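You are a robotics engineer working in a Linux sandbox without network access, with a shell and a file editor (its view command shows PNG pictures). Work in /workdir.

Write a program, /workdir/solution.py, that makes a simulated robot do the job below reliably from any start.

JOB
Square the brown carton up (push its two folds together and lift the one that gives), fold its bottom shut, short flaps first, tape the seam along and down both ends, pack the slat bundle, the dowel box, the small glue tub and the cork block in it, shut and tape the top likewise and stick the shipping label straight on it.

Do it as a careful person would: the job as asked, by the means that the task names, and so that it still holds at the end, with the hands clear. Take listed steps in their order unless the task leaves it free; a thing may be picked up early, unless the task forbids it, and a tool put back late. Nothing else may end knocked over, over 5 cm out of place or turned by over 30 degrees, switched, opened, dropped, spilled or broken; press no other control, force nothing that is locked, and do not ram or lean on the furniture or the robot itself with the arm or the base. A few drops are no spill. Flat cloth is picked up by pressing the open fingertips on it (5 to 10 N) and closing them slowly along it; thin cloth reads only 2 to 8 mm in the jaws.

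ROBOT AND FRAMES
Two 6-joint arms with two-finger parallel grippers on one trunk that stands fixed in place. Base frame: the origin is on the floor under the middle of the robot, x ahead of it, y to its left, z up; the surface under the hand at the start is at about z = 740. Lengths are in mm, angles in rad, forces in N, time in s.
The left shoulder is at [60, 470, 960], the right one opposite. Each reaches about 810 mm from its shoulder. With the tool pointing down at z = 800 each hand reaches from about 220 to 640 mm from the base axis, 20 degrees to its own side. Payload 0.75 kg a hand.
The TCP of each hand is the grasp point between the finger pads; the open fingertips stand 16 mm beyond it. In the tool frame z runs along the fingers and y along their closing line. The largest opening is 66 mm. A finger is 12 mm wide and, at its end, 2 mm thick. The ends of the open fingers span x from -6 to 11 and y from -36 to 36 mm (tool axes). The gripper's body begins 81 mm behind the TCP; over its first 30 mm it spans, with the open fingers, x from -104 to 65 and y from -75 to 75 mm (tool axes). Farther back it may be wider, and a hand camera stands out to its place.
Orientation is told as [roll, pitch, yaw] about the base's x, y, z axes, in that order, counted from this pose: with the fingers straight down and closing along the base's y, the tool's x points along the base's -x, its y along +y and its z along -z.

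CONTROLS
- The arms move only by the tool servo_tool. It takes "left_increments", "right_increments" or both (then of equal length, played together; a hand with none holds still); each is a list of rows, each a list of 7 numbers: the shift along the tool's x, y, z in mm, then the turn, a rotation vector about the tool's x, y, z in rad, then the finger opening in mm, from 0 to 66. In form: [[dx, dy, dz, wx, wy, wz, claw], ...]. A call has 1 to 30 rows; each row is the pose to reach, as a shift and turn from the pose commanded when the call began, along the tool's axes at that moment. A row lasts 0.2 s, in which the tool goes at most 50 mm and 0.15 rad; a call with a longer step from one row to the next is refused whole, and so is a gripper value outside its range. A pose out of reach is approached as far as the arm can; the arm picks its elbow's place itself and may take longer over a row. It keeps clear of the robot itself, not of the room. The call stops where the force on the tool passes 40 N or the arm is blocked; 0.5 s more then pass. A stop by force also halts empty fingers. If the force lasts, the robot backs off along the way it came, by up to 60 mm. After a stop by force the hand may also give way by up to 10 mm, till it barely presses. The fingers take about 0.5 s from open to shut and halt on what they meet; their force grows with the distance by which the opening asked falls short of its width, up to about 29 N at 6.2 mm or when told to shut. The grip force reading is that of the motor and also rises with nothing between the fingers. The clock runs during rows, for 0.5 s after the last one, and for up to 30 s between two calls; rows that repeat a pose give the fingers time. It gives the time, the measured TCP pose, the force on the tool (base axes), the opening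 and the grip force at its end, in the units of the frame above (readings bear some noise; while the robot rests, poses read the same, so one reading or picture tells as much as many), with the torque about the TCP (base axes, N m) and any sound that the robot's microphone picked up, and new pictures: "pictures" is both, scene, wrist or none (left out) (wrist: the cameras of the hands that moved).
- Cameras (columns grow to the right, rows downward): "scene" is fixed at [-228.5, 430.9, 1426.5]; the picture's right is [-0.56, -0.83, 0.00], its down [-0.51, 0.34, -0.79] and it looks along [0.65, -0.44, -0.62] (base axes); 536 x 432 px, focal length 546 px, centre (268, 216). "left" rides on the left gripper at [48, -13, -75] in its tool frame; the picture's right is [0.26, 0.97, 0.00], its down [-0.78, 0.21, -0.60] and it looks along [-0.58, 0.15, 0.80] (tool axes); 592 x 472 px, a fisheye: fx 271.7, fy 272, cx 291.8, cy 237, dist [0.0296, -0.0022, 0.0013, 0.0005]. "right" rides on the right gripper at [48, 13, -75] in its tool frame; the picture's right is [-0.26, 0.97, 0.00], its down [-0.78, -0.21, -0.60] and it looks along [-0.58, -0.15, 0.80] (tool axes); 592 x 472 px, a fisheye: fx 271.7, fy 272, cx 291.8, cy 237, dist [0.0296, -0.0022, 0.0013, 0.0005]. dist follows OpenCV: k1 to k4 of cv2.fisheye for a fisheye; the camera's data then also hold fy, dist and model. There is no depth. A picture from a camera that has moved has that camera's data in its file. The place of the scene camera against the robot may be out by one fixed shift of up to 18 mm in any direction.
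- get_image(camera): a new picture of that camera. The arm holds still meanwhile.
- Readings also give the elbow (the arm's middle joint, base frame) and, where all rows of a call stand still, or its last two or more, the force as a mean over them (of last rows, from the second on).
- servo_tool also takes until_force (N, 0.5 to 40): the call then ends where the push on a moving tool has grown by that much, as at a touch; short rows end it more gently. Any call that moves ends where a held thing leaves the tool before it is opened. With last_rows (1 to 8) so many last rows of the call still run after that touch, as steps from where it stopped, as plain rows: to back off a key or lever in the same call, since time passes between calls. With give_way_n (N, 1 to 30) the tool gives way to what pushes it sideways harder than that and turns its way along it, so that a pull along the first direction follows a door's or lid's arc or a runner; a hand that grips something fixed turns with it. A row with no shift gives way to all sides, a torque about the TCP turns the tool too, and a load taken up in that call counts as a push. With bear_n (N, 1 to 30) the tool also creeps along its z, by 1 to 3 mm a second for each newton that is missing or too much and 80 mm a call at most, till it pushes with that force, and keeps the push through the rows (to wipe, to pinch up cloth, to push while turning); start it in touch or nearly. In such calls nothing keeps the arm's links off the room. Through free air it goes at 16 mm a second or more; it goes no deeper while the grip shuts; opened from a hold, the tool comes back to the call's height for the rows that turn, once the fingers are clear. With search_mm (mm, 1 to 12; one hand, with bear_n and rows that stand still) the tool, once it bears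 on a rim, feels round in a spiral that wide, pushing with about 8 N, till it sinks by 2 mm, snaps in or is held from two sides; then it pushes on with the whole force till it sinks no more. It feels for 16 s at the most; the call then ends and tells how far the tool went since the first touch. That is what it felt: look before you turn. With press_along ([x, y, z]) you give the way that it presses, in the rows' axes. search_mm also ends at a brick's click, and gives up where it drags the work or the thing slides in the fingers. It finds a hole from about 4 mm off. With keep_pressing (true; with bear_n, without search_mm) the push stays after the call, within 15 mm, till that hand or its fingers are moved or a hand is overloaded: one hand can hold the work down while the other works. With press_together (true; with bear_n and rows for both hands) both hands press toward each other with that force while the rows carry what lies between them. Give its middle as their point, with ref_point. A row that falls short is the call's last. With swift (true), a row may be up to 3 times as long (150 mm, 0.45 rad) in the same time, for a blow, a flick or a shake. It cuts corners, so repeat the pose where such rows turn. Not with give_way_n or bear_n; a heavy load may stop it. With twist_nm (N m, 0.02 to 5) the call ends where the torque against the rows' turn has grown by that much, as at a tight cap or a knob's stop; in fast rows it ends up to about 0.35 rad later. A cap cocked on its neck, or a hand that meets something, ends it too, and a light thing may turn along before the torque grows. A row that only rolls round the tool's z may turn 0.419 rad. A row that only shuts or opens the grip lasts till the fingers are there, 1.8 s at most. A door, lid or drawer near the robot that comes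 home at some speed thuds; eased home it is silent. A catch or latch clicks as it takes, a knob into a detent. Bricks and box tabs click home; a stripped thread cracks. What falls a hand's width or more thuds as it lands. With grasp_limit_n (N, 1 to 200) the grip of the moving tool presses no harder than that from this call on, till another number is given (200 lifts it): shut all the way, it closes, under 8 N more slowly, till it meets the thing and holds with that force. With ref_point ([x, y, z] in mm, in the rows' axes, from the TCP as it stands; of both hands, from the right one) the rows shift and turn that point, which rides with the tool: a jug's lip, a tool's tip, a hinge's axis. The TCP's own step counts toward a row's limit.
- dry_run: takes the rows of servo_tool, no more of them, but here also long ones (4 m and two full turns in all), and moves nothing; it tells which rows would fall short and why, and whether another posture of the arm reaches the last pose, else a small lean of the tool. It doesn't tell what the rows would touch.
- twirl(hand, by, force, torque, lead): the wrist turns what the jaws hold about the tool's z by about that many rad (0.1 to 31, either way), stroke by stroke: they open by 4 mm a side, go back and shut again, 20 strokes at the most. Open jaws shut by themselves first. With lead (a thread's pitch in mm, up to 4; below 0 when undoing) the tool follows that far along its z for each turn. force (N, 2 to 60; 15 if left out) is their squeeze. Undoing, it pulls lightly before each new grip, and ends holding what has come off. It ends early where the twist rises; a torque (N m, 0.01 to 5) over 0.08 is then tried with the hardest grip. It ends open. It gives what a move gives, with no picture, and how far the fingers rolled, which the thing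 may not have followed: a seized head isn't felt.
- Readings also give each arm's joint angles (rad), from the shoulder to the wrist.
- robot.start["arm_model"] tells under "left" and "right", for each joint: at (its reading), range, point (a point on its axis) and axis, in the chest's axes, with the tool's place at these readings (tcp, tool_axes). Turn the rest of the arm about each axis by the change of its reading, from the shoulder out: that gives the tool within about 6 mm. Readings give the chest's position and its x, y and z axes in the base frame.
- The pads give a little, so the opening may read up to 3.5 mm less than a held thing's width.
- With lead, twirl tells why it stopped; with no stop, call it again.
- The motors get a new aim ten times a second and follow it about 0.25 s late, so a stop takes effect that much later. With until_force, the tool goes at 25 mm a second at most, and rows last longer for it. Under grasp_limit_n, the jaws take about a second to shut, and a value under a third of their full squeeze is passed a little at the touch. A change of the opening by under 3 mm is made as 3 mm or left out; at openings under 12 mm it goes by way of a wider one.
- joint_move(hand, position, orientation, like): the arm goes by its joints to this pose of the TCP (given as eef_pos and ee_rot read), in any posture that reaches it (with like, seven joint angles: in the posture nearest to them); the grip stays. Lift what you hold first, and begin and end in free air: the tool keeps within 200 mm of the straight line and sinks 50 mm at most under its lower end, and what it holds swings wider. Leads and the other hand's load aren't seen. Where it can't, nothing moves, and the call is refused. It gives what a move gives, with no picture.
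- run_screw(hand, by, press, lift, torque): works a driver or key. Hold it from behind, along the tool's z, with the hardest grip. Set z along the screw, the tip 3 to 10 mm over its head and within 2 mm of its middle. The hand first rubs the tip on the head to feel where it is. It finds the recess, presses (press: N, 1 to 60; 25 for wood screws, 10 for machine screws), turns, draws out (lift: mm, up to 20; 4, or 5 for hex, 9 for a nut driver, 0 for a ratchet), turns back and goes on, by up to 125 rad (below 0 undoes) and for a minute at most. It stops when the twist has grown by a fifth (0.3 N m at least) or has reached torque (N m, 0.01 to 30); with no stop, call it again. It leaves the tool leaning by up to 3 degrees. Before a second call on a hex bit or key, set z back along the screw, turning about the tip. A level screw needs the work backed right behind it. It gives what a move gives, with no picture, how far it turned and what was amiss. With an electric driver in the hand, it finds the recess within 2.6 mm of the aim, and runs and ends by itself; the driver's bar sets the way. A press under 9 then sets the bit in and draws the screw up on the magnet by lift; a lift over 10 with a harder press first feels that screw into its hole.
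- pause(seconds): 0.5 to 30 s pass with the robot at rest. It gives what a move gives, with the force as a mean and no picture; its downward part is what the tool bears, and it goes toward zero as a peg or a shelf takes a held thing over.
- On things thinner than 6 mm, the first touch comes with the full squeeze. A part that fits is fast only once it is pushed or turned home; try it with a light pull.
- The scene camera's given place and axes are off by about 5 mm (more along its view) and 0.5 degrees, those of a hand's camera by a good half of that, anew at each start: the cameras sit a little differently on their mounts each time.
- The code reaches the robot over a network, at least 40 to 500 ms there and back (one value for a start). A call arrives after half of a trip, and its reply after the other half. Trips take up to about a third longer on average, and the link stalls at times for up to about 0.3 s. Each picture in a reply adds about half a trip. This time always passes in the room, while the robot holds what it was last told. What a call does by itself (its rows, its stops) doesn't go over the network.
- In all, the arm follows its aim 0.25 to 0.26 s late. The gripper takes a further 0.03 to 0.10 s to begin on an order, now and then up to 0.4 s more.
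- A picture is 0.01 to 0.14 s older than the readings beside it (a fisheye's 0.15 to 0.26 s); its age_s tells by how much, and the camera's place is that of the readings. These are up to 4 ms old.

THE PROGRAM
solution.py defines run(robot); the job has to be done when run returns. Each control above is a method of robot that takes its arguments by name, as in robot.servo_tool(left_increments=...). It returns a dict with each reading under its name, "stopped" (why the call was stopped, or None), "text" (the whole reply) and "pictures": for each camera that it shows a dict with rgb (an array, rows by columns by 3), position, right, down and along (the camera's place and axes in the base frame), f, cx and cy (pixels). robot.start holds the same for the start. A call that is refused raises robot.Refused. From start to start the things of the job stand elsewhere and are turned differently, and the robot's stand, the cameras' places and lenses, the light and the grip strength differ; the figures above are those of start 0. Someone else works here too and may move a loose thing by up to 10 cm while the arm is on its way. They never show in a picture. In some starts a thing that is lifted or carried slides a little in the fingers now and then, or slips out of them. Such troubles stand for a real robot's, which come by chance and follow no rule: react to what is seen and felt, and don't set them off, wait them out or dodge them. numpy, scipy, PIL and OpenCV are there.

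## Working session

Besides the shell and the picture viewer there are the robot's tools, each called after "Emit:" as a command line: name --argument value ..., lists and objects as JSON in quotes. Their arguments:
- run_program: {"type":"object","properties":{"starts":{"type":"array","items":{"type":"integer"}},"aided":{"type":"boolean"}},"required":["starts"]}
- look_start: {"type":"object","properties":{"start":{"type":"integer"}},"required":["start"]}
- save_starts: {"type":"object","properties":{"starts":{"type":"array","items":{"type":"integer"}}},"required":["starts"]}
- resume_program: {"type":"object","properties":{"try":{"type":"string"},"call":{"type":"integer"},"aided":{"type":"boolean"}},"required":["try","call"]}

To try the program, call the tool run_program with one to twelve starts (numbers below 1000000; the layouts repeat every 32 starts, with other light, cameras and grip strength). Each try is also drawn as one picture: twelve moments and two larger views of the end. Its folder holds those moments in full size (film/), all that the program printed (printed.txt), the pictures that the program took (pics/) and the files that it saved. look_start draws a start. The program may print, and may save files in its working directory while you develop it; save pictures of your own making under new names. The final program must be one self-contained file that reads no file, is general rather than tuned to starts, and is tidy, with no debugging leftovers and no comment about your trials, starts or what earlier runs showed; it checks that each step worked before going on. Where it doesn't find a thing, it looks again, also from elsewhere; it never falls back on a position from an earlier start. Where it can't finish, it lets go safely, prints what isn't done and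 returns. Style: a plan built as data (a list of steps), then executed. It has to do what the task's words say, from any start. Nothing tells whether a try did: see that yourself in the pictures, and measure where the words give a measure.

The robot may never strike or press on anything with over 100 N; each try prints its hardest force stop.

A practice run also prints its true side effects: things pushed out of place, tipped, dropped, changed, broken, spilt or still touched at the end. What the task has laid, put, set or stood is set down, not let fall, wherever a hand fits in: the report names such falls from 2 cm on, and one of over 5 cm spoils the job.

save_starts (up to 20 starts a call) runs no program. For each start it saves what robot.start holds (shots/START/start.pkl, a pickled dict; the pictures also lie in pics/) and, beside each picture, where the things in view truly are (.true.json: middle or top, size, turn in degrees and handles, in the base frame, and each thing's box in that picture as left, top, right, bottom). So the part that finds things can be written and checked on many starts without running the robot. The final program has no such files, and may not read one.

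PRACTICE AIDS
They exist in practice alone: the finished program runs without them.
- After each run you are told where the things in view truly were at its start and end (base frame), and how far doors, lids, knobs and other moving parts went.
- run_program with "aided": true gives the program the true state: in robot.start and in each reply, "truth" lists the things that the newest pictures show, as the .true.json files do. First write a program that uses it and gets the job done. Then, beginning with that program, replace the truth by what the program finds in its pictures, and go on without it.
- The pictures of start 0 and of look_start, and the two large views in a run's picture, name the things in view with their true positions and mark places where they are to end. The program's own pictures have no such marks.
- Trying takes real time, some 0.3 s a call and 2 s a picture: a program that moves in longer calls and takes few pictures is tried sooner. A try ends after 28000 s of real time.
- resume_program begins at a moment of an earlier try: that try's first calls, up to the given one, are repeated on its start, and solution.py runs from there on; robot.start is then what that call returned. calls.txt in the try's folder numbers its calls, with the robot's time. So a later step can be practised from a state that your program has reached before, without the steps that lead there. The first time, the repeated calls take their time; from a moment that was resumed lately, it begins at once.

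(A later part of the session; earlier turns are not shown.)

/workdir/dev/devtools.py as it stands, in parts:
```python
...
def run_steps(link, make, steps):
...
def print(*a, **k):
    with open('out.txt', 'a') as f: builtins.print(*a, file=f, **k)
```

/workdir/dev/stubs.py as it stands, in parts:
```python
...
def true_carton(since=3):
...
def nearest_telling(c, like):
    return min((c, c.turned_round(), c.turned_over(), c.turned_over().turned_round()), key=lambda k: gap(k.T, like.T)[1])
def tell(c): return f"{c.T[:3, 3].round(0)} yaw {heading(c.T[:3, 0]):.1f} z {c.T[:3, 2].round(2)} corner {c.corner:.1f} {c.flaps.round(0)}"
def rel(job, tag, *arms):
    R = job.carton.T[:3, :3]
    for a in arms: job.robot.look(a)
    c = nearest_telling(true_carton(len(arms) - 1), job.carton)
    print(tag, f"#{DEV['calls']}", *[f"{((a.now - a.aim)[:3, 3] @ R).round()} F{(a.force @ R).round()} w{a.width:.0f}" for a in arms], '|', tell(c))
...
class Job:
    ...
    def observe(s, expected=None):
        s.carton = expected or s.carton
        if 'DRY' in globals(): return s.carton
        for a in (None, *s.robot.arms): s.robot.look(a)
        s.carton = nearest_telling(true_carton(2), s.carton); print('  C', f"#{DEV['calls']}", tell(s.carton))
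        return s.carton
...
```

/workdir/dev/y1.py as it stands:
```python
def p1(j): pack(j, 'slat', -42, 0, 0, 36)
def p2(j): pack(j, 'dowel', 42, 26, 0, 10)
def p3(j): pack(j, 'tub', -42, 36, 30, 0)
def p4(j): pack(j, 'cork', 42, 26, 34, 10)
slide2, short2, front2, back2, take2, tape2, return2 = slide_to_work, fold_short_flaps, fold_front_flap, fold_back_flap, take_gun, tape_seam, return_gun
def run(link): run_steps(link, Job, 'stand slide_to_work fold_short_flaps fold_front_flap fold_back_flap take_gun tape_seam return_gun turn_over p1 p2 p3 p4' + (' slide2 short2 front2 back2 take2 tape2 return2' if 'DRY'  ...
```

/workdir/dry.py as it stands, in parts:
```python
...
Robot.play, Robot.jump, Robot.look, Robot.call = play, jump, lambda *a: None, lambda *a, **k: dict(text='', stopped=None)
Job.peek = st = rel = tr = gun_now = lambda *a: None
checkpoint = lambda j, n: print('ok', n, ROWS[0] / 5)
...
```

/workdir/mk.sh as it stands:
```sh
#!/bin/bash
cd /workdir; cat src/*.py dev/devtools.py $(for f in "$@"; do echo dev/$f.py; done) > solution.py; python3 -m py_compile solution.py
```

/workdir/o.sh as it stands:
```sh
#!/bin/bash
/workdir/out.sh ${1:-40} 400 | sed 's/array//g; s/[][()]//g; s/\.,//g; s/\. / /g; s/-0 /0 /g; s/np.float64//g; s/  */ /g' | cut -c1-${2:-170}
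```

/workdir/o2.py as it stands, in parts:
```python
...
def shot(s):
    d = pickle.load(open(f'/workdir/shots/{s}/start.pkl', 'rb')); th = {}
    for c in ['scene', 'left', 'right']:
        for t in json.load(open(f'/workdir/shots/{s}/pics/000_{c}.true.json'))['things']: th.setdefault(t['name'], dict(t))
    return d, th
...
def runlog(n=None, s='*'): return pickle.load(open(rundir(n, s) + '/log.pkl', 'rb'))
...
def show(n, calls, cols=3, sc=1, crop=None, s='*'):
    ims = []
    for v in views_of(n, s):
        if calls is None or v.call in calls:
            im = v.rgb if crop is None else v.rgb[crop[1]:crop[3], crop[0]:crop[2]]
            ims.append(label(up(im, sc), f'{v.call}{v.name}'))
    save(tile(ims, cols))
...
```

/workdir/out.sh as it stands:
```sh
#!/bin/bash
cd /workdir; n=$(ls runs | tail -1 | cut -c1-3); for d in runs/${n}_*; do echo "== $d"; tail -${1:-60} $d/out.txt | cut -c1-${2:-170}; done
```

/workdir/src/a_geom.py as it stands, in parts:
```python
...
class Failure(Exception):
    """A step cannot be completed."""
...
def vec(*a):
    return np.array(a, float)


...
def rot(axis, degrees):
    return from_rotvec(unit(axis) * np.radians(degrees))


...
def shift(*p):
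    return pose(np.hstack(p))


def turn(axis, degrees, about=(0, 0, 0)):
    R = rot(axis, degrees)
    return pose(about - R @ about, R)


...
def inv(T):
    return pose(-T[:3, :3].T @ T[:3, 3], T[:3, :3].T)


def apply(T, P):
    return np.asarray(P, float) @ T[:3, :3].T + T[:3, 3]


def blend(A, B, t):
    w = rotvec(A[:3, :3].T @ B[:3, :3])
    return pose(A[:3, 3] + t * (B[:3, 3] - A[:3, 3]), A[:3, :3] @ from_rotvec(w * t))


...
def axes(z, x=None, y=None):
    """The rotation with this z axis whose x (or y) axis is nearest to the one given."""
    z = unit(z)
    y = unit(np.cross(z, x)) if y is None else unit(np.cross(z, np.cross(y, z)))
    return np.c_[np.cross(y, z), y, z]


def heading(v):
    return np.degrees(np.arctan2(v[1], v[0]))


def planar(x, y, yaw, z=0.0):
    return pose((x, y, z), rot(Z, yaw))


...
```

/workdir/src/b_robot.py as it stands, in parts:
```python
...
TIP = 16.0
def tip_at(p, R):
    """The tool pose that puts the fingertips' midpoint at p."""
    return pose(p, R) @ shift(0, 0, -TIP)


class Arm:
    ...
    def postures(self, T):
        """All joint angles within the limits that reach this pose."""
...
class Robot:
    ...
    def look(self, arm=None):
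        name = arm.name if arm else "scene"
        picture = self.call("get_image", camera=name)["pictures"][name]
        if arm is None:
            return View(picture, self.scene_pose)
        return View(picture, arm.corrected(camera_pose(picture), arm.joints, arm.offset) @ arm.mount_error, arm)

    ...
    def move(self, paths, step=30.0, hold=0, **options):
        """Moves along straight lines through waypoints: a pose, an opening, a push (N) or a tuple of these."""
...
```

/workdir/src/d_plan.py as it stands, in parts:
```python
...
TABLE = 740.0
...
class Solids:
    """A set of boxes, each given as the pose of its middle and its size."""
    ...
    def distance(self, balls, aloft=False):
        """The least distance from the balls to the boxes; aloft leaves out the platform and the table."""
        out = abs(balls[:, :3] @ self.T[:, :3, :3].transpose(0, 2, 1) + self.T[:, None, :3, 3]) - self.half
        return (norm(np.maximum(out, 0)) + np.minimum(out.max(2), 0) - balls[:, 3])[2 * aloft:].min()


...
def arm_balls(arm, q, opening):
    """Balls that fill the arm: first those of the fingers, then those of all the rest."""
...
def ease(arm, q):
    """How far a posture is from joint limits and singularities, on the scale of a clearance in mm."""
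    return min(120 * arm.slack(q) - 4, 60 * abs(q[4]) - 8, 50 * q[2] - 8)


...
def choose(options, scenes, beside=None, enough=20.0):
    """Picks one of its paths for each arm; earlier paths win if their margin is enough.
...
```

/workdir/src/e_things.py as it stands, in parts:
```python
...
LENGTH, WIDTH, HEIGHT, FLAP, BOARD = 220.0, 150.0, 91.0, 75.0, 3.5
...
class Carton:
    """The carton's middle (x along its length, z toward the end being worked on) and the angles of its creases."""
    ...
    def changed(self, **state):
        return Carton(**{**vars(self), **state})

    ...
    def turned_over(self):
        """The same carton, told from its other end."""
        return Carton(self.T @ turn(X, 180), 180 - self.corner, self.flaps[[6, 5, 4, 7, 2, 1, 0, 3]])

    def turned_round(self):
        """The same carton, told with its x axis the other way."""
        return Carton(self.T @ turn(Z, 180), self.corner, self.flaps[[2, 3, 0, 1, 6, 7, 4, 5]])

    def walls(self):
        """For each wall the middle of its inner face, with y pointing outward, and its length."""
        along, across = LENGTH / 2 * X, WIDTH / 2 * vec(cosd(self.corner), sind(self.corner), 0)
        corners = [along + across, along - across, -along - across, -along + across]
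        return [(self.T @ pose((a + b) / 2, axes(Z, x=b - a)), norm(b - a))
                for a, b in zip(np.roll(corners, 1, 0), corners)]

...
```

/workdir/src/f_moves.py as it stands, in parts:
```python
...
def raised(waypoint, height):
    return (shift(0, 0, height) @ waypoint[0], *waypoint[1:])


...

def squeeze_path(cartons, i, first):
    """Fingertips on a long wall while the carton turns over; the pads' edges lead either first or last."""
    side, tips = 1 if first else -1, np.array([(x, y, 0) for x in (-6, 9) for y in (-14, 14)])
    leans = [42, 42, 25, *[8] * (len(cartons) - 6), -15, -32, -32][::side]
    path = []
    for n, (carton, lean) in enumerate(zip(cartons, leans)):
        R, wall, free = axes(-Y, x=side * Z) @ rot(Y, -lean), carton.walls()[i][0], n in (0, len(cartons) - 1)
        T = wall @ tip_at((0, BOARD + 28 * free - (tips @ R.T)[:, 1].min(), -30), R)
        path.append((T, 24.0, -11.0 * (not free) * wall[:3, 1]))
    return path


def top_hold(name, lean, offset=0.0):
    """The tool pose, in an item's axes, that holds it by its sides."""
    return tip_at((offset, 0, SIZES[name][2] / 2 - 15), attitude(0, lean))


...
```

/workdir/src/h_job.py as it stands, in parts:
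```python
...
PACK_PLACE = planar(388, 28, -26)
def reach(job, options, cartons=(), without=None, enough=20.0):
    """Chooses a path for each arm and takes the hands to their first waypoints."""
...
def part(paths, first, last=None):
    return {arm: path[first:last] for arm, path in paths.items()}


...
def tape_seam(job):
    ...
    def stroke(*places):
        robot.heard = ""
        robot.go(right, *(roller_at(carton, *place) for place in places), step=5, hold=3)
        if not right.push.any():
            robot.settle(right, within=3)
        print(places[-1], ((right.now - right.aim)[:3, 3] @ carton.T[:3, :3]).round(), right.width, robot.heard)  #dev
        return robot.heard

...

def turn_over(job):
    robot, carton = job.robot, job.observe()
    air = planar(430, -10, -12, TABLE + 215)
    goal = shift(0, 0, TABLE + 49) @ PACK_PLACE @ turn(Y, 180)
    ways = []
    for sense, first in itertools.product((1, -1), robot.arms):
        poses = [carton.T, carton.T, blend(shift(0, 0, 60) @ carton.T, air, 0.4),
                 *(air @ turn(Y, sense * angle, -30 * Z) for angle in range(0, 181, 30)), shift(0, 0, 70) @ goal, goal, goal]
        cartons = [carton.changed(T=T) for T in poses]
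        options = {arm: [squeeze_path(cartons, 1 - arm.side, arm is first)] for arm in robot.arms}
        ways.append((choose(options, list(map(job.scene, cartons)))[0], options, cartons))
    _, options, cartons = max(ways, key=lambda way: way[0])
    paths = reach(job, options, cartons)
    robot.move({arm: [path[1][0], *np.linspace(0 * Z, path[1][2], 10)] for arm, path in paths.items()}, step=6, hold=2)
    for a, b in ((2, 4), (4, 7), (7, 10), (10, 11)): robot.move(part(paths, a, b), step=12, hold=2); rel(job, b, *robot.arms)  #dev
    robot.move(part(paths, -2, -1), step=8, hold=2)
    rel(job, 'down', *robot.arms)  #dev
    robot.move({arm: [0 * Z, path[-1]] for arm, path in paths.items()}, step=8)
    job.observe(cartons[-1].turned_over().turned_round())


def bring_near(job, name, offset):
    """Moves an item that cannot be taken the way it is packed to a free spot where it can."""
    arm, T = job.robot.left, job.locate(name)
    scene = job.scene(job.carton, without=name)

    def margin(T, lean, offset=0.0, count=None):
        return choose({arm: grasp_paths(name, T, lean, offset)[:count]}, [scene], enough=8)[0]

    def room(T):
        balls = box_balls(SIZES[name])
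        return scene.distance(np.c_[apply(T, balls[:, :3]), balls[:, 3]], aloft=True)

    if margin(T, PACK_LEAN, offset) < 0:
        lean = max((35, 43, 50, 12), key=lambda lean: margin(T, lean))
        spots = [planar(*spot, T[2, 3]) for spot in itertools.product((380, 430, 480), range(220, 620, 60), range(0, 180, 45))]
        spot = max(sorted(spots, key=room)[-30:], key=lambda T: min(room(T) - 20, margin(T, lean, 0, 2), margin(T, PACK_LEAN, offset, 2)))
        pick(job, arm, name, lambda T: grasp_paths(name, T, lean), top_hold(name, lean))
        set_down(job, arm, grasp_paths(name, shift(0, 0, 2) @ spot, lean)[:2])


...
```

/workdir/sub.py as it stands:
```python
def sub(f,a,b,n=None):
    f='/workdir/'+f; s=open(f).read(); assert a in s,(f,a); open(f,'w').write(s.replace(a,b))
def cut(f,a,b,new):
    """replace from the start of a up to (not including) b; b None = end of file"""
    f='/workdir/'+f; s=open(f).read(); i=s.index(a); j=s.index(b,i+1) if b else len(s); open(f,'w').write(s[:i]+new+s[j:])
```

Emit:
resume_program --try "069_start15" --call 152 --aided true

```text
start 15: the program ran to its end; ended at 439 s after 95 calls; force stops 1, the hardest at 41 N; side effects: pk carton back bottom is still touched; pk carton front bottom is still touched; picture: runs/071_start15/film.png
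truly, at the start (base frame, mm): brown carton middle [433.0, 75.0, 742.0], turned -90.0 degrees; slat bundle middle [451.0, 364.0, 755.0], turned -178.0 degrees; brown carton inside top [393.0, 75.0, 818.0], turned -90.0 degrees; dowel box middle [431.0, 476.0, 757.0], turned 71.0 degrees; small glue tub middle [609.0, 54.0, 757.0], turned 3.0 degrees; cork block middle [610.0, 206.0, 754.0], turned 98.0 degrees; shipping label middle [493.0, -445.0, 815.0], turned -90.0 degrees; brown carton back bottom flap middle [349.0, -75.0, 751.0], turned to 0.0 degrees (shut 90.0, open 0.0); brown carton back wall middle [433.0, -75.0, 751.0], turned to 178.0 degrees (shut 90.0, open 0.0); brown carton left wall middle [433.0, 110.0, 748.0], turned to 2.0 degrees (shut 90.0, open 0.0); brown carton left top flap middle [513.0, 110.0, 748.0], turned to 0.0 degrees (shut 90.0, open 0.0); brown carton left bottom flap middle [353.0, 110.0, 748.0], turned to 0.0 degrees (shut 90.0, open 0.0); brown carton front bottom flap middle [349.0, 75.0, 742.0], turned to 0.0 degrees (shut 90.0, open 0.0); brown carton back top flap middle [517.0, -75.0, 751.0], turned to 0.0 degrees (shut 90.0, open 0.0); brown carton front top flap middle [517.0, 75.0, 742.0], turned to 0.0 degrees (shut 90.0, open 0.0); red tape gun middle [462.0, -291.0, 769.0], turned 10.0 degrees
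truly, at the end (base frame, mm): brown carton middle [288.0, -80.0, 861.0], turned -2.0 degrees; slat bundle middle [451.0, 364.0, 755.0], turned -178.0 degrees; brown carton inside top [290.0, -3.0, 901.0], turned -2.0 degrees; dowel box middle [431.0, 476.0, 757.0], turned 71.0 degrees; small glue tub middle [609.0, 54.0, 757.0], turned 3.0 degrees; cork block middle [610.0, 206.0, 754.0], turned 98.0 degrees; shipping label middle [493.0, -445.0, 815.0], turned -90.0 degrees; brown carton right bottom flap middle [367.0, -4.0, 903.0], turned to 89.9 degrees (shut 90.0, open 0.0); brown carton right wall middle [405.0, -6.0, 861.0], turned to 87.4 degrees (shut 90.0, open 0.0); brown carton front bottom flap middle [289.0, -42.0, 907.0], turned to 90.2 degrees (shut 90.0, open 0.0); brown carton back bottom flap middle [298.0, 35.0, 907.0], turned to 90.2 degrees (shut 90.0, open 0.0); brown carton back wall middle [299.0, 74.0, 861.0], turned to 92.6 degrees (shut 90.0, open 0.0); brown carton right top flap middle [405.0, -6.0, 781.0], turned to 0.0 degrees (shut 90.0, open 0.0); brown carton back top flap middle [299.0, 70.0, 778.0], turned to 6.3 degrees (shut 90.0, open 0.0); brown carton left bottom flap middle [220.0, -3.0, 903.0], turned to 89.9 degrees (shut 90.0, open 0.0); brown carton left wall middle [182.0, 0.0, 861.0], turned to 87.4 degrees (shut 90.0, open 0.0)
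truly, parts that move: brown carton back bottom flap turns from 90 (shut) to 0 (open) degrees: 0 at the start, -1.5 to 90.3 on the way, 90.2 at the end; brown carton back wall turns from 90 (shut) to 0 (open) degrees: 178 at the start, 91.5 to 178 on the way, 92.6 at the end; brown carton left wall turns from 90 (shut) to 0 (open) degrees: 2 at the start, 2 to 88.5 on the way, 87.4 at the end; brown carton left top flap turns from 90 (shut) to 0 (open) degrees: 0 at the start, 0 to 0 on the way, -0 at the end; brown carton left bottom flap turns from 90 (shut) to 0 (open) degrees: 0 at the start, 0 to 96.8 on the way, 89.9 at the end; brown carton front bottom flap turns from 90 (shut) to 0 (open) degrees: 0 at the start, -1.5 to 90.3 on the way, 90.2 at the end; brown carton back top flap turns from 90 (shut) to 0 (open) degrees: 0 at the start, -3.1 to 6.3 on the way, 6.3 at the end; brown carton front top flap turns from 90 (shut) to 0 (open) degrees: 0 at the start, -0.4 to 7.7 on the way, 3.1 at the end
```

```bash
cd /workdir && ./o.sh 90 170 | grep -v '^ L'
```

```text
== runs/071_start15
restored 069_start15/ck_258.4_328.pkl fold_front_flap 0.3
 pick 11.2 {'left': 0, 0.81, 0.63, 0.81, 0.37, 1.61, 0.26}
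back #159 3 -4 2 F 8 -3 11 w32 0 -1 -1 F-1 2 17 w0 | 387 -79 863 yaw -33.5 z 0 0 1 corner 87.4 90 90 90 90 -3 0 8 0.
 C #163 387 -78 863 yaw -33.5 z 0 0 1 corner 87.4 90 90 90 90 -2 0 7 0.
CK fold_back_flap call 163 t=275
 pick 9.4 {'right': 2, 0.55, 0.03, 2.42, -1.73, 0.31, -1.08}
grip #178 r 422 -322 775 err 0.2 -1.7 0.6 0 0.1 -0.5 F 4 2 1 w 21.9 32.1
CK take_gun call 179 t=296
 pick 20.0 {'right': 0, 0.51, 0.2 , 1.56, 0.37, 0.67, -0.74}
126, -10, 8, -11 -15 3 1 22.1 
126, 42, 8, -11 -17 3 2 22.3 heard: rip, rip
132, 70, 8 -1 -2 1 21.6 
107, 68, 8 -1 -2 1 21.6 
107, 59, 8, 0, -14 -2 -2 0 21.6 heard: rip
35, 59, 10, 0, -14 4 -3 1 21.6 heard: rip, rip
 pick 20.0 {'left': 0, 0.72, 0.86, 0.75, 0.76, 1.45, -1.5 }
pin #198 0 -2 0 F-1 0 10 w0 2 -3 1 F3 4 7 w22 | 388 -74 863 yaw -33.3 z 0 0 1 corner 87.4 90 90 90 90 0 0 4 0.
-111, 59, 12, 0, -14 3 -4 1 21.6 heard: rip, rip, rip, rip
-134, 64, 45 0 -2 1 21.6 
-134, 46, 54 0 -1 2 21.6 
-126, 46, 54, 8 8 1 4 22.3 heard: rip
-126, 0, 54, 8 9 2 2 22.5 heard: rip
 ! 206 None 'heard: snap'
-126, 0, 46, 8 11 3 2 22.8 heard: snap
end #210 0 -1 0 F0 0 10 w0 1 -2 0 F-3 -9 -9 w22 | 389 -74 863 yaw -33.0 z 0 0 1 corner 87.4 90 90 90 90 1 0 4 0.
CK tape_seam call 210 t=370
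 pick 9.4 {'right': 2, 0.55, 0.03, 2.42, -1.73, 0.31, -1.08}
down #216 r 421 -318 775 err -0.5 2 1.4 0.7 -0.1 0 F -5 -2 4 w 21.6 32.4
 P gun True 191 -134 -92 39 0
CK return_gun call 222 t=401
 C #225 389 -74 863 yaw -33.1 z 0 0 1 corner 87.4 90 90 90 90 1 0 2 0.
 pick 10.9 {'left': 0, 0.55, 1.08, 0.83, 1.03, 1.42, -1.88, 'right': 0, 0.76, 0.17, 2.5 , -0.45, -0.39, -2.87}
4 #237 -7 -34 0 F 0 -1 3 w24 -20 5 5 F-3 -4 3 w24 | 404 -65 863 yaw -15.6 z 0 0 1 corner 87.4 90 90 90 90 1 0 1 -0.
7 #240 -8 -31 1 F 8 1 -5 w24 -2 10 21 F 2 -1 13 w22 | 370 -61 864 yaw -14.9 z 0 0 1 corner 87.4 90 90 90 90 1 0 1 -0.
10 #243 -7 -31 1 F-8 -3 2 w24 1 7 25 F8 3 8 w23 | 302 -55 863 yaw -11.1 z 0 0 1 corner 87.4 90 90 90 90 1 0 3 -0.
11 #246 -5 -31 3 F-2 -1 -4 w24 18 11 36 F 8 6 12 w23 | 292 -34 863 yaw -1.6 z 0 0 1 corner 87.4 90 90 90 90 1 0 3 -0.
 ! 247 stopped in row 10 right hand: the force on the tool passed its limit at 41 N the readings are from after the stop; the commanded pose is now the measured one 'stop
FAILURE turn_over stopped in row 10 right hand: the force on the tool passed its limit at 41 N the readings are from after the stop; the commanded pose is now the measure
```

```bash
cd /workdir; rm -f v/a.png; sed -n '224,237p' runs/071*/calls.txt | cut -c1-150; ./py -c "
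from o2 import *
show(71,[223,235,236,237],2,.8)
for k,c,d in runlog(71):
  if k=='play' and 230<c<237:
    C=planar(389,-74,-33.1,863)
    for n,x in d.items(): print(c,n,len(x['rows']),apply(inv(C)@x['now'],Z*16).round(),apply(inv(C)@x['aim'],Z*16).round(),(x['force']@C[:3,:3]).round(),(inv(C)@x['aim'])[:3,[0,2]].T.round(2).tolist())
"
```

```text
224 400.9 s get_image
225 401.0 s get_image
226 402.1 s servo_tool
227 407.4 s servo_tool
228 408.3 s servo_tool
229 413.7 s servo_tool
230 415.2 s joint_move
231 416.4 s servo_tool
232 417.4 s servo_tool
233 418.3 s servo_tool
234 422.3 s servo_tool
235 425.7 s servo_tool
236 425.7 s get_image
237 425.8 s get_image
231 right 3 [  -3. -113.  -32.] [  -4. -112.  -30.] [0. 0. 3.] [[-0.0, 0.67, 0.74], [0.0, 0.74, -0.67]]
232 left 2 [  3. 112. -28.] [  3. 110. -30.] [12.  0. -4.] [[0.0, 0.53, -0.85], [0.0, -0.85, -0.53]]
233 right 2 [  -3. -112.  -29.] [  -4. -112.  -30.] [-0. -2. -6.] [[-0.0, 0.67, 0.74], [0.0, 0.74, -0.67]]
234 left 17 [  4.  81. -25.] [  3.  82. -30.] [ 2. 13. -1.] [[0.0, 0.53, -0.85], [0.0, -0.85, -0.53]]
234 right 17 [ -7. -84. -30.] [ -4. -84. -30.] [ -2. -15.   4.] [[-0.0, 0.67, 0.74], [0.0, 0.74, -0.67]]
235 left 14 [-34. 117.  62.] [-26. 152.  62.] [ 0. -1.  3.] [[0.05, -0.13, -0.99], [0.36, -0.92, 0.14]]
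235 right 14 [ 5.  6. 67.] [25.  0. 62.] [-3. -4.  3.] [[-0.05, 0.13, 0.99], [-0.36, 0.92, -0.14]]
```

View /workdir/v/a.png

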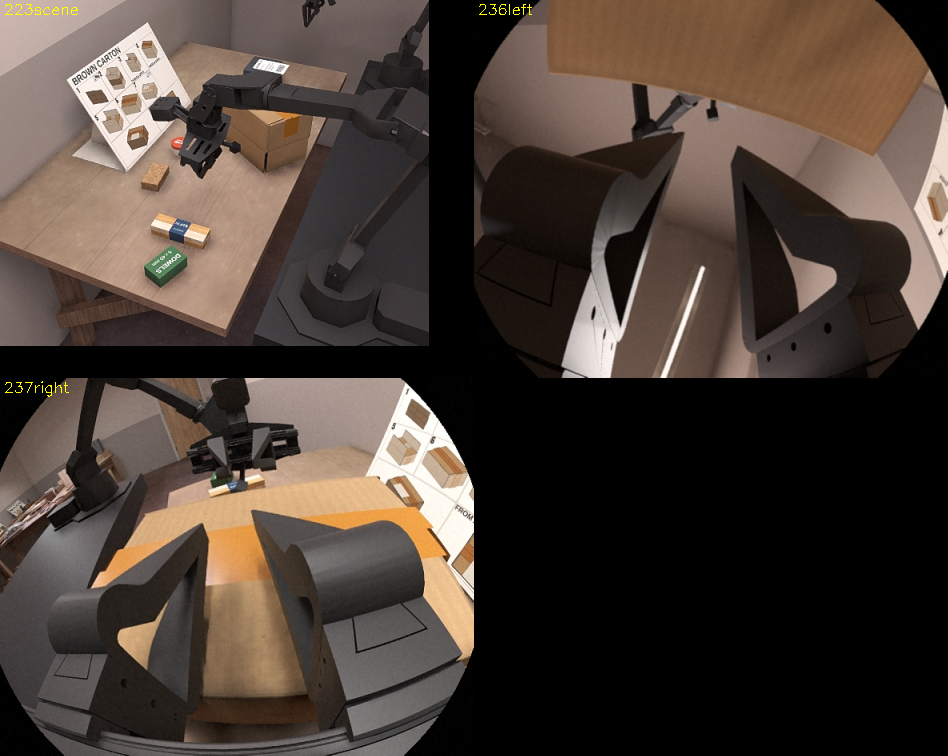

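```bash
cd /workdir && cat > /tmp/e.py <<'EOF'
from sub import *
cut('src/h_job.py','    for a, b in ((2, 4)','    robot.move(part(paths, -2, -1)','''    flipdev(job, paths)  #dev
''')
sub('dry.py',"Job.peek = ","Robot.heard = property(lambda s: 'rip snap', lambda s, v: None)\nJob.peek = ")
sub('src/h_job.py','''        print(places[-1],''','''        'DRY' in globals() or print(places[-1],''')
EOF
./py /tmp/e.py; cat >> dev/y1.py <<'EOF'
def flipdev(job, paths):
    b = job.robot
    def tell2(tag):
        if 'DRY' in globals(): return
        b.look(b.right); b.look(); c = nearest_telling(true_carton(1), job.carton); job.carton = c
        print(tag, *[f"{apply(inv(c.T) @ a.now, Z * TIP).round()} F{(a.force @ c.T[:3, :3]).round()}" for a in b.arms], tell(c)[:60])
        if tag > 0 and c.T[2, 3] < 866: raise Failure('not lifted')
    tell2(0)
    for h in (12, 30): b.move({a: [raised(p[1], h)] for a, p in paths.items()}, step=5, hold=2); tell2(h)
    for k in range(2, 11): b.move(part(paths, k, k + 1), step=8, hold=2); tell2(k)
EOF
./mk.sh stubs y1
```

```text
(no output)
```

Emit:
resume_program --try "071_start15" --call 222 --aided true

```text
start 15: the program ran to its end; ended at 423 s after 16 calls; force stops 0; side effects: pk carton is still touched; pk carton back is still touched; picture: runs/072_start15/film.png
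truly, at the start (base frame, mm): brown carton middle [433.0, 75.0, 742.0], turned -90.0 degrees; slat bundle middle [451.0, 364.0, 755.0], turned -178.0 degrees; brown carton inside top [393.0, 75.0, 818.0], turned -90.0 degrees; dowel box middle [431.0, 476.0, 757.0], turned 71.0 degrees; small glue tub middle [609.0, 54.0, 757.0], turned 3.0 degrees; cork block middle [610.0, 206.0, 754.0], turned 98.0 degrees; shipping label middle [493.0, -445.0, 815.0], turned -90.0 degrees; brown carton back bottom flap middle [349.0, -75.0, 751.0], turned to 0.0 degrees (shut 90.0, open 0.0); brown carton back wall middle [433.0, -75.0, 751.0], turned to 178.0 degrees (shut 90.0, open 0.0); brown carton left wall middle [433.0, 110.0, 748.0], turned to 2.0 degrees (shut 90.0, open 0.0); brown carton left top flap middle [513.0, 110.0, 748.0], turned to 0.0 degrees (shut 90.0, open 0.0); brown carton left bottom flap middle [353.0, 110.0, 748.0], turned to 0.0 degrees (shut 90.0, open 0.0); brown carton front bottom flap middle [349.0, 75.0, 742.0], turned to 0.0 degrees (shut 90.0, open 0.0); brown carton back top flap middle [517.0, -75.0, 751.0], turned to 0.0 degrees (shut 90.0, open 0.0); brown carton front top flap middle [517.0, 75.0, 742.0], turned to 0.0 degrees (shut 90.0, open 0.0); red tape gun middle [462.0, -291.0, 769.0], turned 10.0 degrees
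truly, at the end (base frame, mm): brown carton middle [345.0, -132.0, 862.0], turned -32.0 degrees; slat bundle middle [451.0, 364.0, 755.0], turned -178.0 degrees; brown carton inside top [386.0, -67.0, 901.0], turned -32.0 degrees; dowel box middle [431.0, 476.0, 757.0], turned 71.0 degrees; small glue tub middle [609.0, 54.0, 757.0], turned 3.0 degrees; cork block middle [610.0, 206.0, 754.0], turned 98.0 degrees; shipping label middle [493.0, -445.0, 815.0], turned -90.0 degrees; brown carton back wall middle [432.0, -6.0, 861.0], turned to 92.6 degrees (shut 90.0, open 0.0); brown carton back top flap middle [432.0, -6.0, 778.0], turned to 0.4 degrees (shut 90.0, open 0.0); brown carton front top flap middle [345.0, -132.0, 778.0], turned to 1.3 degrees (shut 90.0, open 0.0); brown carton back bottom flap middle [412.0, -38.0, 907.0], turned to 90.2 degrees (shut 90.0, open 0.0); brown carton front bottom flap middle [365.0, -100.0, 907.0], turned to 90.2 degrees (shut 90.0, open 0.0); brown carton left bottom flap middle [325.0, -31.0, 903.0], turned to 89.9 degrees (shut 90.0, open 0.0); brown carton left wall middle [294.0, -9.0, 862.0], turned to 87.4 degrees (shut 90.0, open 0.0); brown carton left top flap middle [294.0, -9.0, 782.0], turned to 0.0 degrees (shut 90.0, open 0.0); red tape gun middle [466.0, -290.0, 769.0], turned 6.0 degrees
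truly, parts that move: brown carton back bottom flap turns from 90 (shut) to 0 (open) degrees: 0 at the start, 0 to 90.3 on the way, 90.2 at the end; brown carton back wall turns from 90 (shut) to 0 (open) degrees: 178 at the start, 92.5 to 178 on the way, 92.6 at the end; brown carton left wall turns from 90 (shut) to 0 (open) degrees: 2 at the start, 2 to 87.5 on the way, 87.4 at the end; brown carton left top flap turns from 90 (shut) to 0 (open) degrees: 0 at the start, 0 to 0 on the way, 0 at the end; brown carton left bottom flap turns from 90 (shut) to 0 (open) degrees: 0 at the start, 0 to 90 on the way, 89.9 at the end; brown carton front bottom flap turns from 90 (shut) to 0 (open) degrees: 0 at the start, 0 to 90.3 on the way, 90.2 at the end; brown carton back top flap turns from 90 (shut) to 0 (open) degrees: 0 at the start, -2 to 0.5 on the way, 0.4 at the end; brown carton front top flap turns from 90 (shut) to 0 (open) degrees: 0 at the start, 0 to 7.7 on the way, 1.3 at the end
```

```bash
cd /workdir && ./o.sh 60 170 | grep -v '^ L'
```

```text
== runs/072_start15
restored 071_start15/ck_400.8_374.pkl return_gun 0.2
 C #225 389 -73 863 yaw -32.7 z 0 0 1 corner 87.4 90 90 90 90 1 0 2 0.
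 pick 12.6 {'left': 0, 0.55, 1.08, 0.84, 1.03, 1.41, -1.88, 'right': 0, 0.76, 0.17, 2.5 , -0.48, -0.4 , -2.86}
0 6 80 -27 F-2 11 -1 -5 -85 -33 F 0 -14 4 389 -74 863 yaw -32.0 z 0 0 1 corner 87.4 90 90.
12 4 80 -20 F12 9 -4 -5 -85 -20 F 1 -10 -6 389 -74 863 yaw -32.2 z 0 0 1 corner 87.4 90 90.
FAILURE turn_over not lifted
```

```bash
cd /workdir && cat > dev/y2.py <<'EOF'
def ftest(job):
    b = job.robot; L, R = b.arms; c = job.observe()
    def at(i, side, lean, z, off=0, push=11., w=24., tilt=0):
        tips = np.array([(x, y, 0) for x in (-6, 9) for y in (-w / 2 - 2, w / 2 + 2)])
        Q, wall = axes(-Y, x=side * Z) @ rot(Y, -lean) @ rot(X, tilt), c.walls()[i][0]
        return wall @ tip_at((0, BOARD + off - (tips @ Q.T)[:, 1].min(), z), Q), w, -push * wall[:3, 1]
    reach(job, {L: [[at(0, -1, -32, 10, 25, 0)]], R: [[at(2, 1, 35, 10, 25, 0)]]})
    for ll, lr, w in ((-32, 35, 24.), (-32, 27, 24.), (-32, 18, 24.), (-32, 8, 24.), (-32, 0, 24.), (-20, 42, 24.), (-12, 42, 24.), (-5, 42, 24.), (5, 42, 24.), (-32, 42, 0.), (-32, 42, 60.)):
        P = lambda z, off, push: {L: at(0, -1, ll, z, off, push), R: at(2, 1, lr, z, off, push, w)}
        b.move({a: [P(*k)[a] for k in ((10, 8, 0), (10, 0, 0), (10, 0, 4), (10, 0, 8), (10, 0, 11), (10, 0, 11), (10, 0, 11), (28, 0, 11))] for a in b.arms}, step=6, hold=2)
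        if 'DRY' not in globals():
            b.look(R); b.look(); k = nearest_telling(true_carton(1), c)
            print(ll, lr, w, *[f"{apply(inv(k.T) @ a.now, Z * TIP).round()} F{(a.force @ k.T[:3, :3]).round()}" for a in b.arms], tell(k)[:50])
            c = c.changed(T=planar(*k.T[:2, 3], heading(k.T[:3, 0]), 863))
        b.move({a: [raised((a.aim,), -18), 0 * Z] for a in b.arms}, step=6, hold=1)
def run(link): run_steps(link, Job, 'return_gun ftest')
EOF
./mk.sh stubs y2; python3 dry.py 71 return_gun | tail -5
```

```text
  pick 20.0 {'left': ([0], array([ 0.56,  1.04,  0.78,  1.02,  1.46, -1.79])), 'right': ([0], array([0.75, 0.06, 2.56, 2.7 , 0.46, 0.27]))}
FAILURE ftest the left hand cannot reach [444.   1. 874.] [ 0.55  1.24  0.73  1.51  1.58 -1.97]
```

```bash
cd /workdir && sed -i 's/(-12, 42, 24.), (-5, 42, 24.), (5, 42, 24.), //' dev/y2.py; ./mk.sh stubs y2; python3 dry.py 71 return_gun | tail -2; ./py -c "
from o2 import *
print(LA.limits.T)"
```

```text
  pick 20.0 {'left': ([0], array([ 0.56,  1.04,  0.78,  1.02,  1.46, -1.79])), 'right': ([0], array([0.75, 0.06, 2.56, 2.7 , 0.46, 0.27]))}
ok ftest 65.2
[[-3.05 -1.82  0.03 -3.05 -1.83 -3.05]
 [ 3.05  1.22  3.11  3.05  2.2   3.05]]
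```

Emit:
resume_program --try "071_start15" --call 222 --aided true

```text
start 15: the program ran to its end; ended at 470 s after 42 calls; force stops 0; side effects: none; picture: runs/073_start15/film.png
truly, at the start (base frame, mm): brown carton middle [433.0, 75.0, 742.0], turned -90.0 degrees; slat bundle middle [451.0, 364.0, 755.0], turned -178.0 degrees; brown carton inside top [393.0, 75.0, 818.0], turned -90.0 degrees; dowel box middle [431.0, 476.0, 757.0], turned 71.0 degrees; small glue tub middle [609.0, 54.0, 757.0], turned 3.0 degrees; cork block middle [610.0, 206.0, 754.0], turned 98.0 degrees; shipping label middle [493.0, -445.0, 815.0], turned -90.0 degrees; brown carton back bottom flap middle [349.0, -75.0, 751.0], turned to 0.0 degrees (shut 90.0, open 0.0); brown carton back wall middle [433.0, -75.0, 751.0], turned to 178.0 degrees (shut 90.0, open 0.0); brown carton left wall middle [433.0, 110.0, 748.0], turned to 2.0 degrees (shut 90.0, open 0.0); brown carton left top flap middle [513.0, 110.0, 748.0], turned to 0.0 degrees (shut 90.0, open 0.0); brown carton left bottom flap middle [353.0, 110.0, 748.0], turned to 0.0 degrees (shut 90.0, open 0.0); brown carton front bottom flap middle [349.0, 75.0, 742.0], turned to 0.0 degrees (shut 90.0, open 0.0); brown carton back top flap middle [517.0, -75.0, 751.0], turned to 0.0 degrees (shut 90.0, open 0.0); brown carton front top flap middle [517.0, 75.0, 742.0], turned to 0.0 degrees (shut 90.0, open 0.0); red tape gun middle [462.0, -291.0, 769.0], turned 10.0 degrees
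truly, at the end (base frame, mm): brown carton middle [342.0, -140.0, 861.0], turned -30.0 degrees; slat bundle middle [451.0, 364.0, 755.0], turned -178.0 degrees; brown carton inside top [380.0, -74.0, 901.0], turned -30.0 degrees; dowel box middle [431.0, 476.0, 757.0], turned 71.0 degrees; small glue tub middle [609.0, 54.0, 757.0], turned 3.0 degrees; cork block middle [610.0, 206.0, 754.0], turned 98.0 degrees; shipping label middle [493.0, -445.0, 815.0], turned -90.0 degrees; brown carton back wall middle [424.0, -10.0, 861.0], turned to 92.6 degrees (shut 90.0, open 0.0); brown carton back bottom flap middle [405.0, -43.0, 907.0], turned to 90.1 degrees (shut 90.0, open 0.0); brown carton front bottom flap middle [361.0, -107.0, 907.0], turned to 90.1 degrees (shut 90.0, open 0.0); brown carton back top flap middle [424.0, -10.0, 778.0], turned to 0.4 degrees (shut 90.0, open 0.0); brown carton front top flap middle [342.0, -140.0, 778.0], turned to 0.0 degrees (shut 90.0, open 0.0); brown carton right bottom flap middle [448.0, -111.0, 903.0], turned to 89.8 degrees (shut 90.0, open 0.0); brown carton left bottom flap middle [318.0, -40.0, 903.0], turned to 89.8 degrees (shut 90.0, open 0.0); brown carton right wall middle [480.0, -131.0, 861.0], turned to 87.4 degrees (shut 90.0, open 0.0); brown carton left wall middle [286.0, -20.0, 861.0], turned to 87.4 degrees (shut 90.0, open 0.0)
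truly, parts that move: brown carton back bottom flap turns from 90 (shut) to 0 (open) degrees: 0 at the start, 0 to 90.3 on the way, 90.1 at the end; brown carton back wall turns from 90 (shut) to 0 (open) degrees: 178 at the start, 92.6 to 178 on the way, 92.6 at the end; brown carton left wall turns from 90 (shut) to 0 (open) degrees: 2 at the start, 2 to 87.4 on the way, 87.4 at the end; brown carton left top flap turns from 90 (shut) to 0 (open) degrees: 0 at the start, 0 to 0 on the way, 0 at the end; brown carton left bottom flap turns from 90 (shut) to 0 (open) degrees: 0 at the start, 0 to 89.9 on the way, 89.8 at the end; brown carton front bottom flap turns from 90 (shut) to 0 (open) degrees: 0 at the start, 0 to 90.2 on the way, 90.1 at the end; brown carton back top flap turns from 90 (shut) to 0 (open) degrees: 0 at the start, 0 to 0.5 on the way, 0.4 at the end; brown carton front top flap turns from 90 (shut) to 0 (open) degrees: 0 at the start, 0 to 1.6 on the way, 0 at the end
```

```bash
cd /workdir && ./o.sh 60 170 | grep -v '^ L'
```

```text
== runs/073_start15
restored 071_start15/ck_400.8_374.pkl return_gun 0.2
 C #225 389 -73 863 yaw -32.7 z 0 0 1 corner 87.4 90 90 90 90 1 0 2 0.
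 pick 20.0 {'left': 0, 0.55, 1.01, 0.84, 1.03, 1.44, -1.82, 'right': 0, 0.74, 0.07, 2.54, 2.66, 0.46, 0.29}
-32 35 24.0 4 80 27 F-1 9 -4 -2 -84 27 F 0 -11 -5 389 -74 863 yaw -32.5 z 0 0 1 corner 
-32 27 24.0 4 80 27 F 2 9 -4 -4 -83 26 F -1 -11 -7 389 -74 863 yaw -32.3 z 0 0 1 corner 
-32 18 24.0 4 80 27 F-1 11 -5 -4 -82 27 F 2 -4 -6 390 -74 863 yaw -32.1 z 0 0 1 corner 
-32 8 24.0 4 80 24 F 0 10 -4 -4 -79 10 F 2 -6 -7 387 -77 873 yaw -31.6 z 0.06 0.1 0.99 corn
-32 0 24.0 6 80 15 F 0 10 -5 -2 -79 10 F 1 -5 -9 384 -77 877 yaw -31.1 z 0.02 0.05 1 corn
-20 42 24.0 0 79 23 F 0 10 -4 -5 -85 27 F 1 -10 -2 384 -79 863 yaw -30.8 z 0 0 1 corner 87.
-32 42 0.0 4 80 27 F 1 10 -4 -5 -85 24 F 1 -11 -4 384 -79 863 yaw -30.5 z 0 0 1 corner 
-32 42 60.0 5 80 28 F 4 10 -5 -5 -85 26 F 1 -12 -3 383 -80 863 yaw -29.9 z 0 0 1 corner 
CK ftest call 264 t=470
```

```bash
cd /workdir; cat > /tmp/t.py <<'EOF'
from o2 import *
import time
def obstacles(s):
    th=shot(s)[1]; B=[]
    for n in ['slat bundle','dowel box','small glue tub','cork block']:
        if n in th: B.append((planar(*th[n]['centre'][:2],th[n]['yaw'],th[n]['centre'][2]),vec(*th[n]['size'])))
    if 'red tape gun' in th:
        t=th['red tape gun']; G=planar(*t['centre'][:2],t['yaw'],769); B+=[(G@shift(67,0,0),vec(174,126,58)),(G@shift(-88,-17,0),vec(131,22,28))]
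    if 'shipping label' in th:
        t=th['shipping label']; B.append((planar(*t['centre'][:2],t['yaw'],815)@shift(0,14,-37),vec(120,146,76)))
    return B
OB=[obstacles(s) for s in range(32)]
pickle.dump(OB,open('/workdir/ob.pkl','wb'))
S=[Solids(b) for b in OB]
def hold(c,i,roll,up,side,z=-35):
    R=rot(Z,side)@rot(X,up)@axes(-Y,x=Z)@rot(Z,roll)
    return c.walls()[i][0]@tip_at((0,BOARD,z),R)
W=Carton(planar(390,-72,-33,863),90)
for name,c,sg in (('W',W,1),('P',Carton(planar(388,28,-26,789)@turn(Y,180),90),-1),('P2',Carton(planar(400,50,-10,789)@turn(Y,180),90),-1)):
  for arm,i in ((RA,2),(LA,0)):
    for roll in (-90,-120,180,120,90):
      row=[]
      for up,side in ((0,0),(7,0),(5,6),(5,-6)):
        T=hold(c,i,roll+(sg<0)*180,up*sg,side*sg); qs=arm.postures(T)
        if not qs: row.append('-'); continue
        d=sorted(round(s.distance(arm_balls(arm,qs[0],50))) for s in S)
        row.append(f"{[round(ease(arm,q)) for q in qs]} {d[0]},{d[3]},{d[16]}")
      print(name,arm.name[0],roll,' | '.join(row),[q[3:].round(1).tolist() for q in qs][:1])
EOF
./py /tmp/t.py
```

```text
W r -90 [18, 16] -16,10,11 | [17, 39] -2,7,15 | [41, 36] -15,-1,22 | [31] -5,-5,-5 [[-0.1, -1.5, 1.6]]
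W r -120 [18, 16] -15,-2,11 | [17, 39] -6,4,15 | [41, 36] -18,-4,22 | [31] -5,-5,-5 [[-0.1, -1.5, 1.0]]
W r 180 [16] -22,11,11 | [39] -10,15,15 | [36] -13,22,29 | [31] -11,-5,-5 [[-0.1, -1.5, -0.0]]
W r 120 [18, 16] -6,10,11 | [17, 39] -1,15,15 | [41, 36] -5,11,22 | [31] -5,-5,-5 [[-0.1, -1.5, -1.1]]
W r 90 [18, 16] -9,-8,-8 | [17, 39] -8,-8,-8 | [41, 36] -15,-1,-1 | [31] -14,-14,-14 [[-0.1, -1.5, -1.6]]
W l -90 - | - | [-1, -1] 4,21,22 | - []
W l -120 - | - | [-1] 13,21,22 | - []
W l 180 - | - | [-1, -1] 27,29,29 | - []
W l 120 - | - | [-1, -1] 8,22,22 | - []
W l 90 - | - | [-1, -1] 4,21,22 | - []
P r -90 [16, 44] 8,8,8 | [17, 55] 20,22,22 | [39, 51] 11,18,18 | [52] 18,18,18 [[-0.1, -1.3, 1.6]]
P r -120 [16, 44] -3,7,7 | [17, 55] 2,23,23 | [39, 51] -4,18,18 | [52] 11,18,18 [[-0.1, -1.3, 1.1]]
P r 180 [44] 9,17,17 | [55] 25,29,29 | [-3, 51] 20,25,25 | [52] 21,21,21 [[-0.1, -1.3, 0.0]]
P r 120 [16, 44] 7,7,7 | [17, 55] 23,23,23 | [39, 51] 18,18,18 | [52] 18,18,18 [[-0.1, -1.3, -1.0]]
P r 90 [16, 44] 7,7,7 | [17, 55] 7,7,7 | [39, 51] 11,16,16 | [52] -1,-1,-1 [[-0.1, -1.3, -1.6]]
P l -90 [13, 13] -26,-22,8 | [22, 22] -12,-8,22 | [25, 25] -16,-12,18 | [12, 12] -16,-12,18 [[1.4, 1.6, 2.4]]
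P l -120 [13, 13] -20,-7,7 | [21, 22] -11,-2,23 | [25, 25] -16,2,18 | [12, 12] -16,-8,18 [[1.4, 1.6, 2.9]]
P l 180 [13, 13] -17,-11,17 | [22, 22] -5,-1,29 | [25, 25] -7,-5,25 | [12, 12] -9,-5,25 [[1.4, 1.6, -2.3]]
P l 120 [13, 13] -27,-21,7 | [22, 22] -11,-7,23 | [25, 25] -16,-10,18 | [12, 12] -16,-11,18 [[1.4, 1.6, -1.3]]
P l 90 [13, 13] -26,-22,8 | [22, 22] -12,-8,22 | [25, 25] -16,-12,18 | [12, 12] -16,-12,18 [[1.4, 1.6, -0.8]]
P2 r -90 [38, 38] -5,-2,8 | [47, 47] -6,14,22 | [42, 42] -11,9,18 | [46, 46] 8,10,18 [[2.5, 1.2, -1.4]]
P2 r -120 [38, 38] -12,7,7 | [47, 47] -1,13,23 | [42, 42] -14,7,18 | [46, 46] -5,18,18 [[2.5, 1.2, -1.9]]
P2 r 180 [13, 38] -6,7,17 | [19, 47] 10,16,29 | [26, 42] 5,7,25 | [9, 46] 9,22,25 [[2.5, 1.2, -2.9]]
P2 r 120 [38, 38] -7,7,7 | [47, 47] -3,19,23 | [42, 42] -14,14,18 | [46, 46] 6,18,18 [[2.5, 1.2, 2.3]]
P2 r 90 [38, 38] -5,7,8 | [47, 47] -6,21,22 | [42, 42] -11,14,18 | [46, 46] 8,18,18 [[2.5, 1.2, 1.8]]
P2 l -90 [31, 31] -26,-18,8 | [40, 40] -12,-6,22 | [41, 41] -16,-11,18 | [33, 33] -16,-11,18 [[1.6, 1.5, 2.1]]
P2 l -120 [31, 31] -23,-18,7 | [40, 40] -11,-7,14 | [41, 41] -16,-7,16 | [33, 33] -16,-12,18 [[1.6, 1.5, 2.7]]
P2 l 180 [31, 31] -13,-1,17 | [40, 40] -5,11,29 | [37, 41] -6,7,25 | [33, 33] -9,4,25 [[1.6, 1.5, -2.6]]
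P2 l 120 [31, 31] -27,-6,7 | [40, 40] -11,-1,20 | [41, 41] -16,-9,18 | [33, 33] -16,-7,18 [[1.6, 1.5, -1.5]]
P2 l 90 [31, 31] -26,-18,8 | [40, 40] -12,-6,22 | [41, 41] -16,-11,18 | [33, 33] -16,-11,18 [[1.6, 1.5, -1.0]]
```

```bash
cd /workdir && cat > /tmp/e.py <<'EOF'
from sub import *
cut('src/f_moves.py','def squeeze_path','def top_hold','''def squeeze_path(cartons, side, opening, slant, roll=None):
    """Fingertips on a long wall while the carton turns over. They grip only when square to it: then they roll along."""
    path = []
    for n, carton in enumerate(cartons):
        stage, out = min(n, len(cartons) - 1 - n), side * carton.T[:3, 1]
        way = slant[0] * Z + slant[1] * np.cross(out, Z)
        if roll is None:
            R = axes(-out - way, x=Z)
        else:
            R = axes(-out - way * (stage < 2), x=carton.T[:3, 2]) @ rot(Z, roll)
        tip = apply(carton.T, -30 * Z) + out * (WIDTH / 2 + BOARD + 1 + 26 * (stage == 0))
        path.append((tip_at(tip - R[:, 0] * 9 * (roll is None), R), opening, -13.0 * (stage > 0) * out))
    return path


''')
cut('src/h_job.py','def turn_over','def bring_near','''def turn_over(job):
    robot, carton = job.robot, job.observe()
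    left, right = robot.arms
    air = planar(420, 0, -24, TABLE + 220)
    goal = shift(0, 0, TABLE + 49) @ PACK_PLACE @ turn(Y, 180)
    ways = []
    for sense in (1, -1):
        poses = [carton.T, carton.T, blend(shift(0, 0, 40) @ carton.T, air, 0.2),
                 *(air @ turn(Y, sense * angle, -30 * Z) for angle in range(0, 181, 30)), shift(0, 0, 50) @ goal, goal, goal]
        cartons = [carton.changed(T=T) for T in poses]
        options = {left: [squeeze_path(cartons, 1, 0.0, (0.7, aside)) for aside in (0, 0.3, -0.3)],
                   right: [squeeze_path(cartons, -1, 32.0, slant, -sense * roll)
                           for slant in ((0.08, 0.04), (0.12, 0), (0.09, 0.1)) for roll in (90, 105, 120, 75, -90)]}
        ways.append((choose(options, list(map(job.scene, cartons)))[0], options, cartons))
    _, options, cartons = max(ways, key=lambda way: way[0])
    paths = reach(job, options, cartons, enough=12)
    robot.move({arm: [path[1][0], *np.linspace(0 * Z, path[1][2], 8)] for arm, path in paths.items()}, step=6, hold=2)
    flipdev(job, paths)  #dev
    robot.move(part(paths, -2, -1), step=8, hold=2)
    rel(job, 'down', *robot.arms)  #dev
    robot.move({arm: [*np.linspace(arm.push, 0 * Z, 8), path[-1]] for arm, path in paths.items()}, step=8)
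    job.observe(cartons[-1].turned_over().turned_round())


''')
sub('dev/y1.py',"    for h in (12, 30): b.move({a: [raised(p[1], h)] for a, p in paths.items()}, step=5, hold=2); tell2(h)\n","")
sub('dev/y1.py',"for k in range(2, 11): b.move(part(paths, k, k + 1), step=8, hold=2); tell2(k)","for k, m in ((2, 3), (3, 4), (4, 6), (6, 8), (8, 10), (10, 11)): b.move(part(paths, k, m), step=10, hold=2); tell2(k)")
sub('dev/y1.py',"c.T[2, 3] < 866","c.T[2, 3] < 866 - 60 * (tag > 8)")
EOF
./py /tmp/e.py; ./mk.sh stubs y1 && python3 dry.py 71 return_gun 2>&1 | cut -c1-190 | head -16
```

```text
  pick -4.0 {'left': ([0], array([0.57, 1.08, 0.83, 0.98, 1.39, 1.28])), 'right': ([8], array([ 0.69,  0.68,  2.59,  2.85,  1.58, -1.35]))}
left [15, -99, 34]
  ease [38, 38, 54, 54, 54, 54, 54, 54, 54, 54, 52, 50, 52]
  dist [62, 37, 37, 37, 35, 35, 35, 34, 33, 33, 33, 33, 39]
right [-11, -11, -11, -11, -20, -5, -4, -14, -3, -14, -99, -99, -99, -99, -19]
  ease [14, 10, 15, 38, 38, 38, 38, 38, 38, 38, 10, 10, 12]
  dist [-3, -3, 20, 72, 43, 36, 52, 70, 71, 72, 37, 13, 4]
  hands [213, 162, 164, 164, 163, 163, 163, 164, 164, 164, 164, 162, 213]
FAILURE turn_over the hands cannot get there
```

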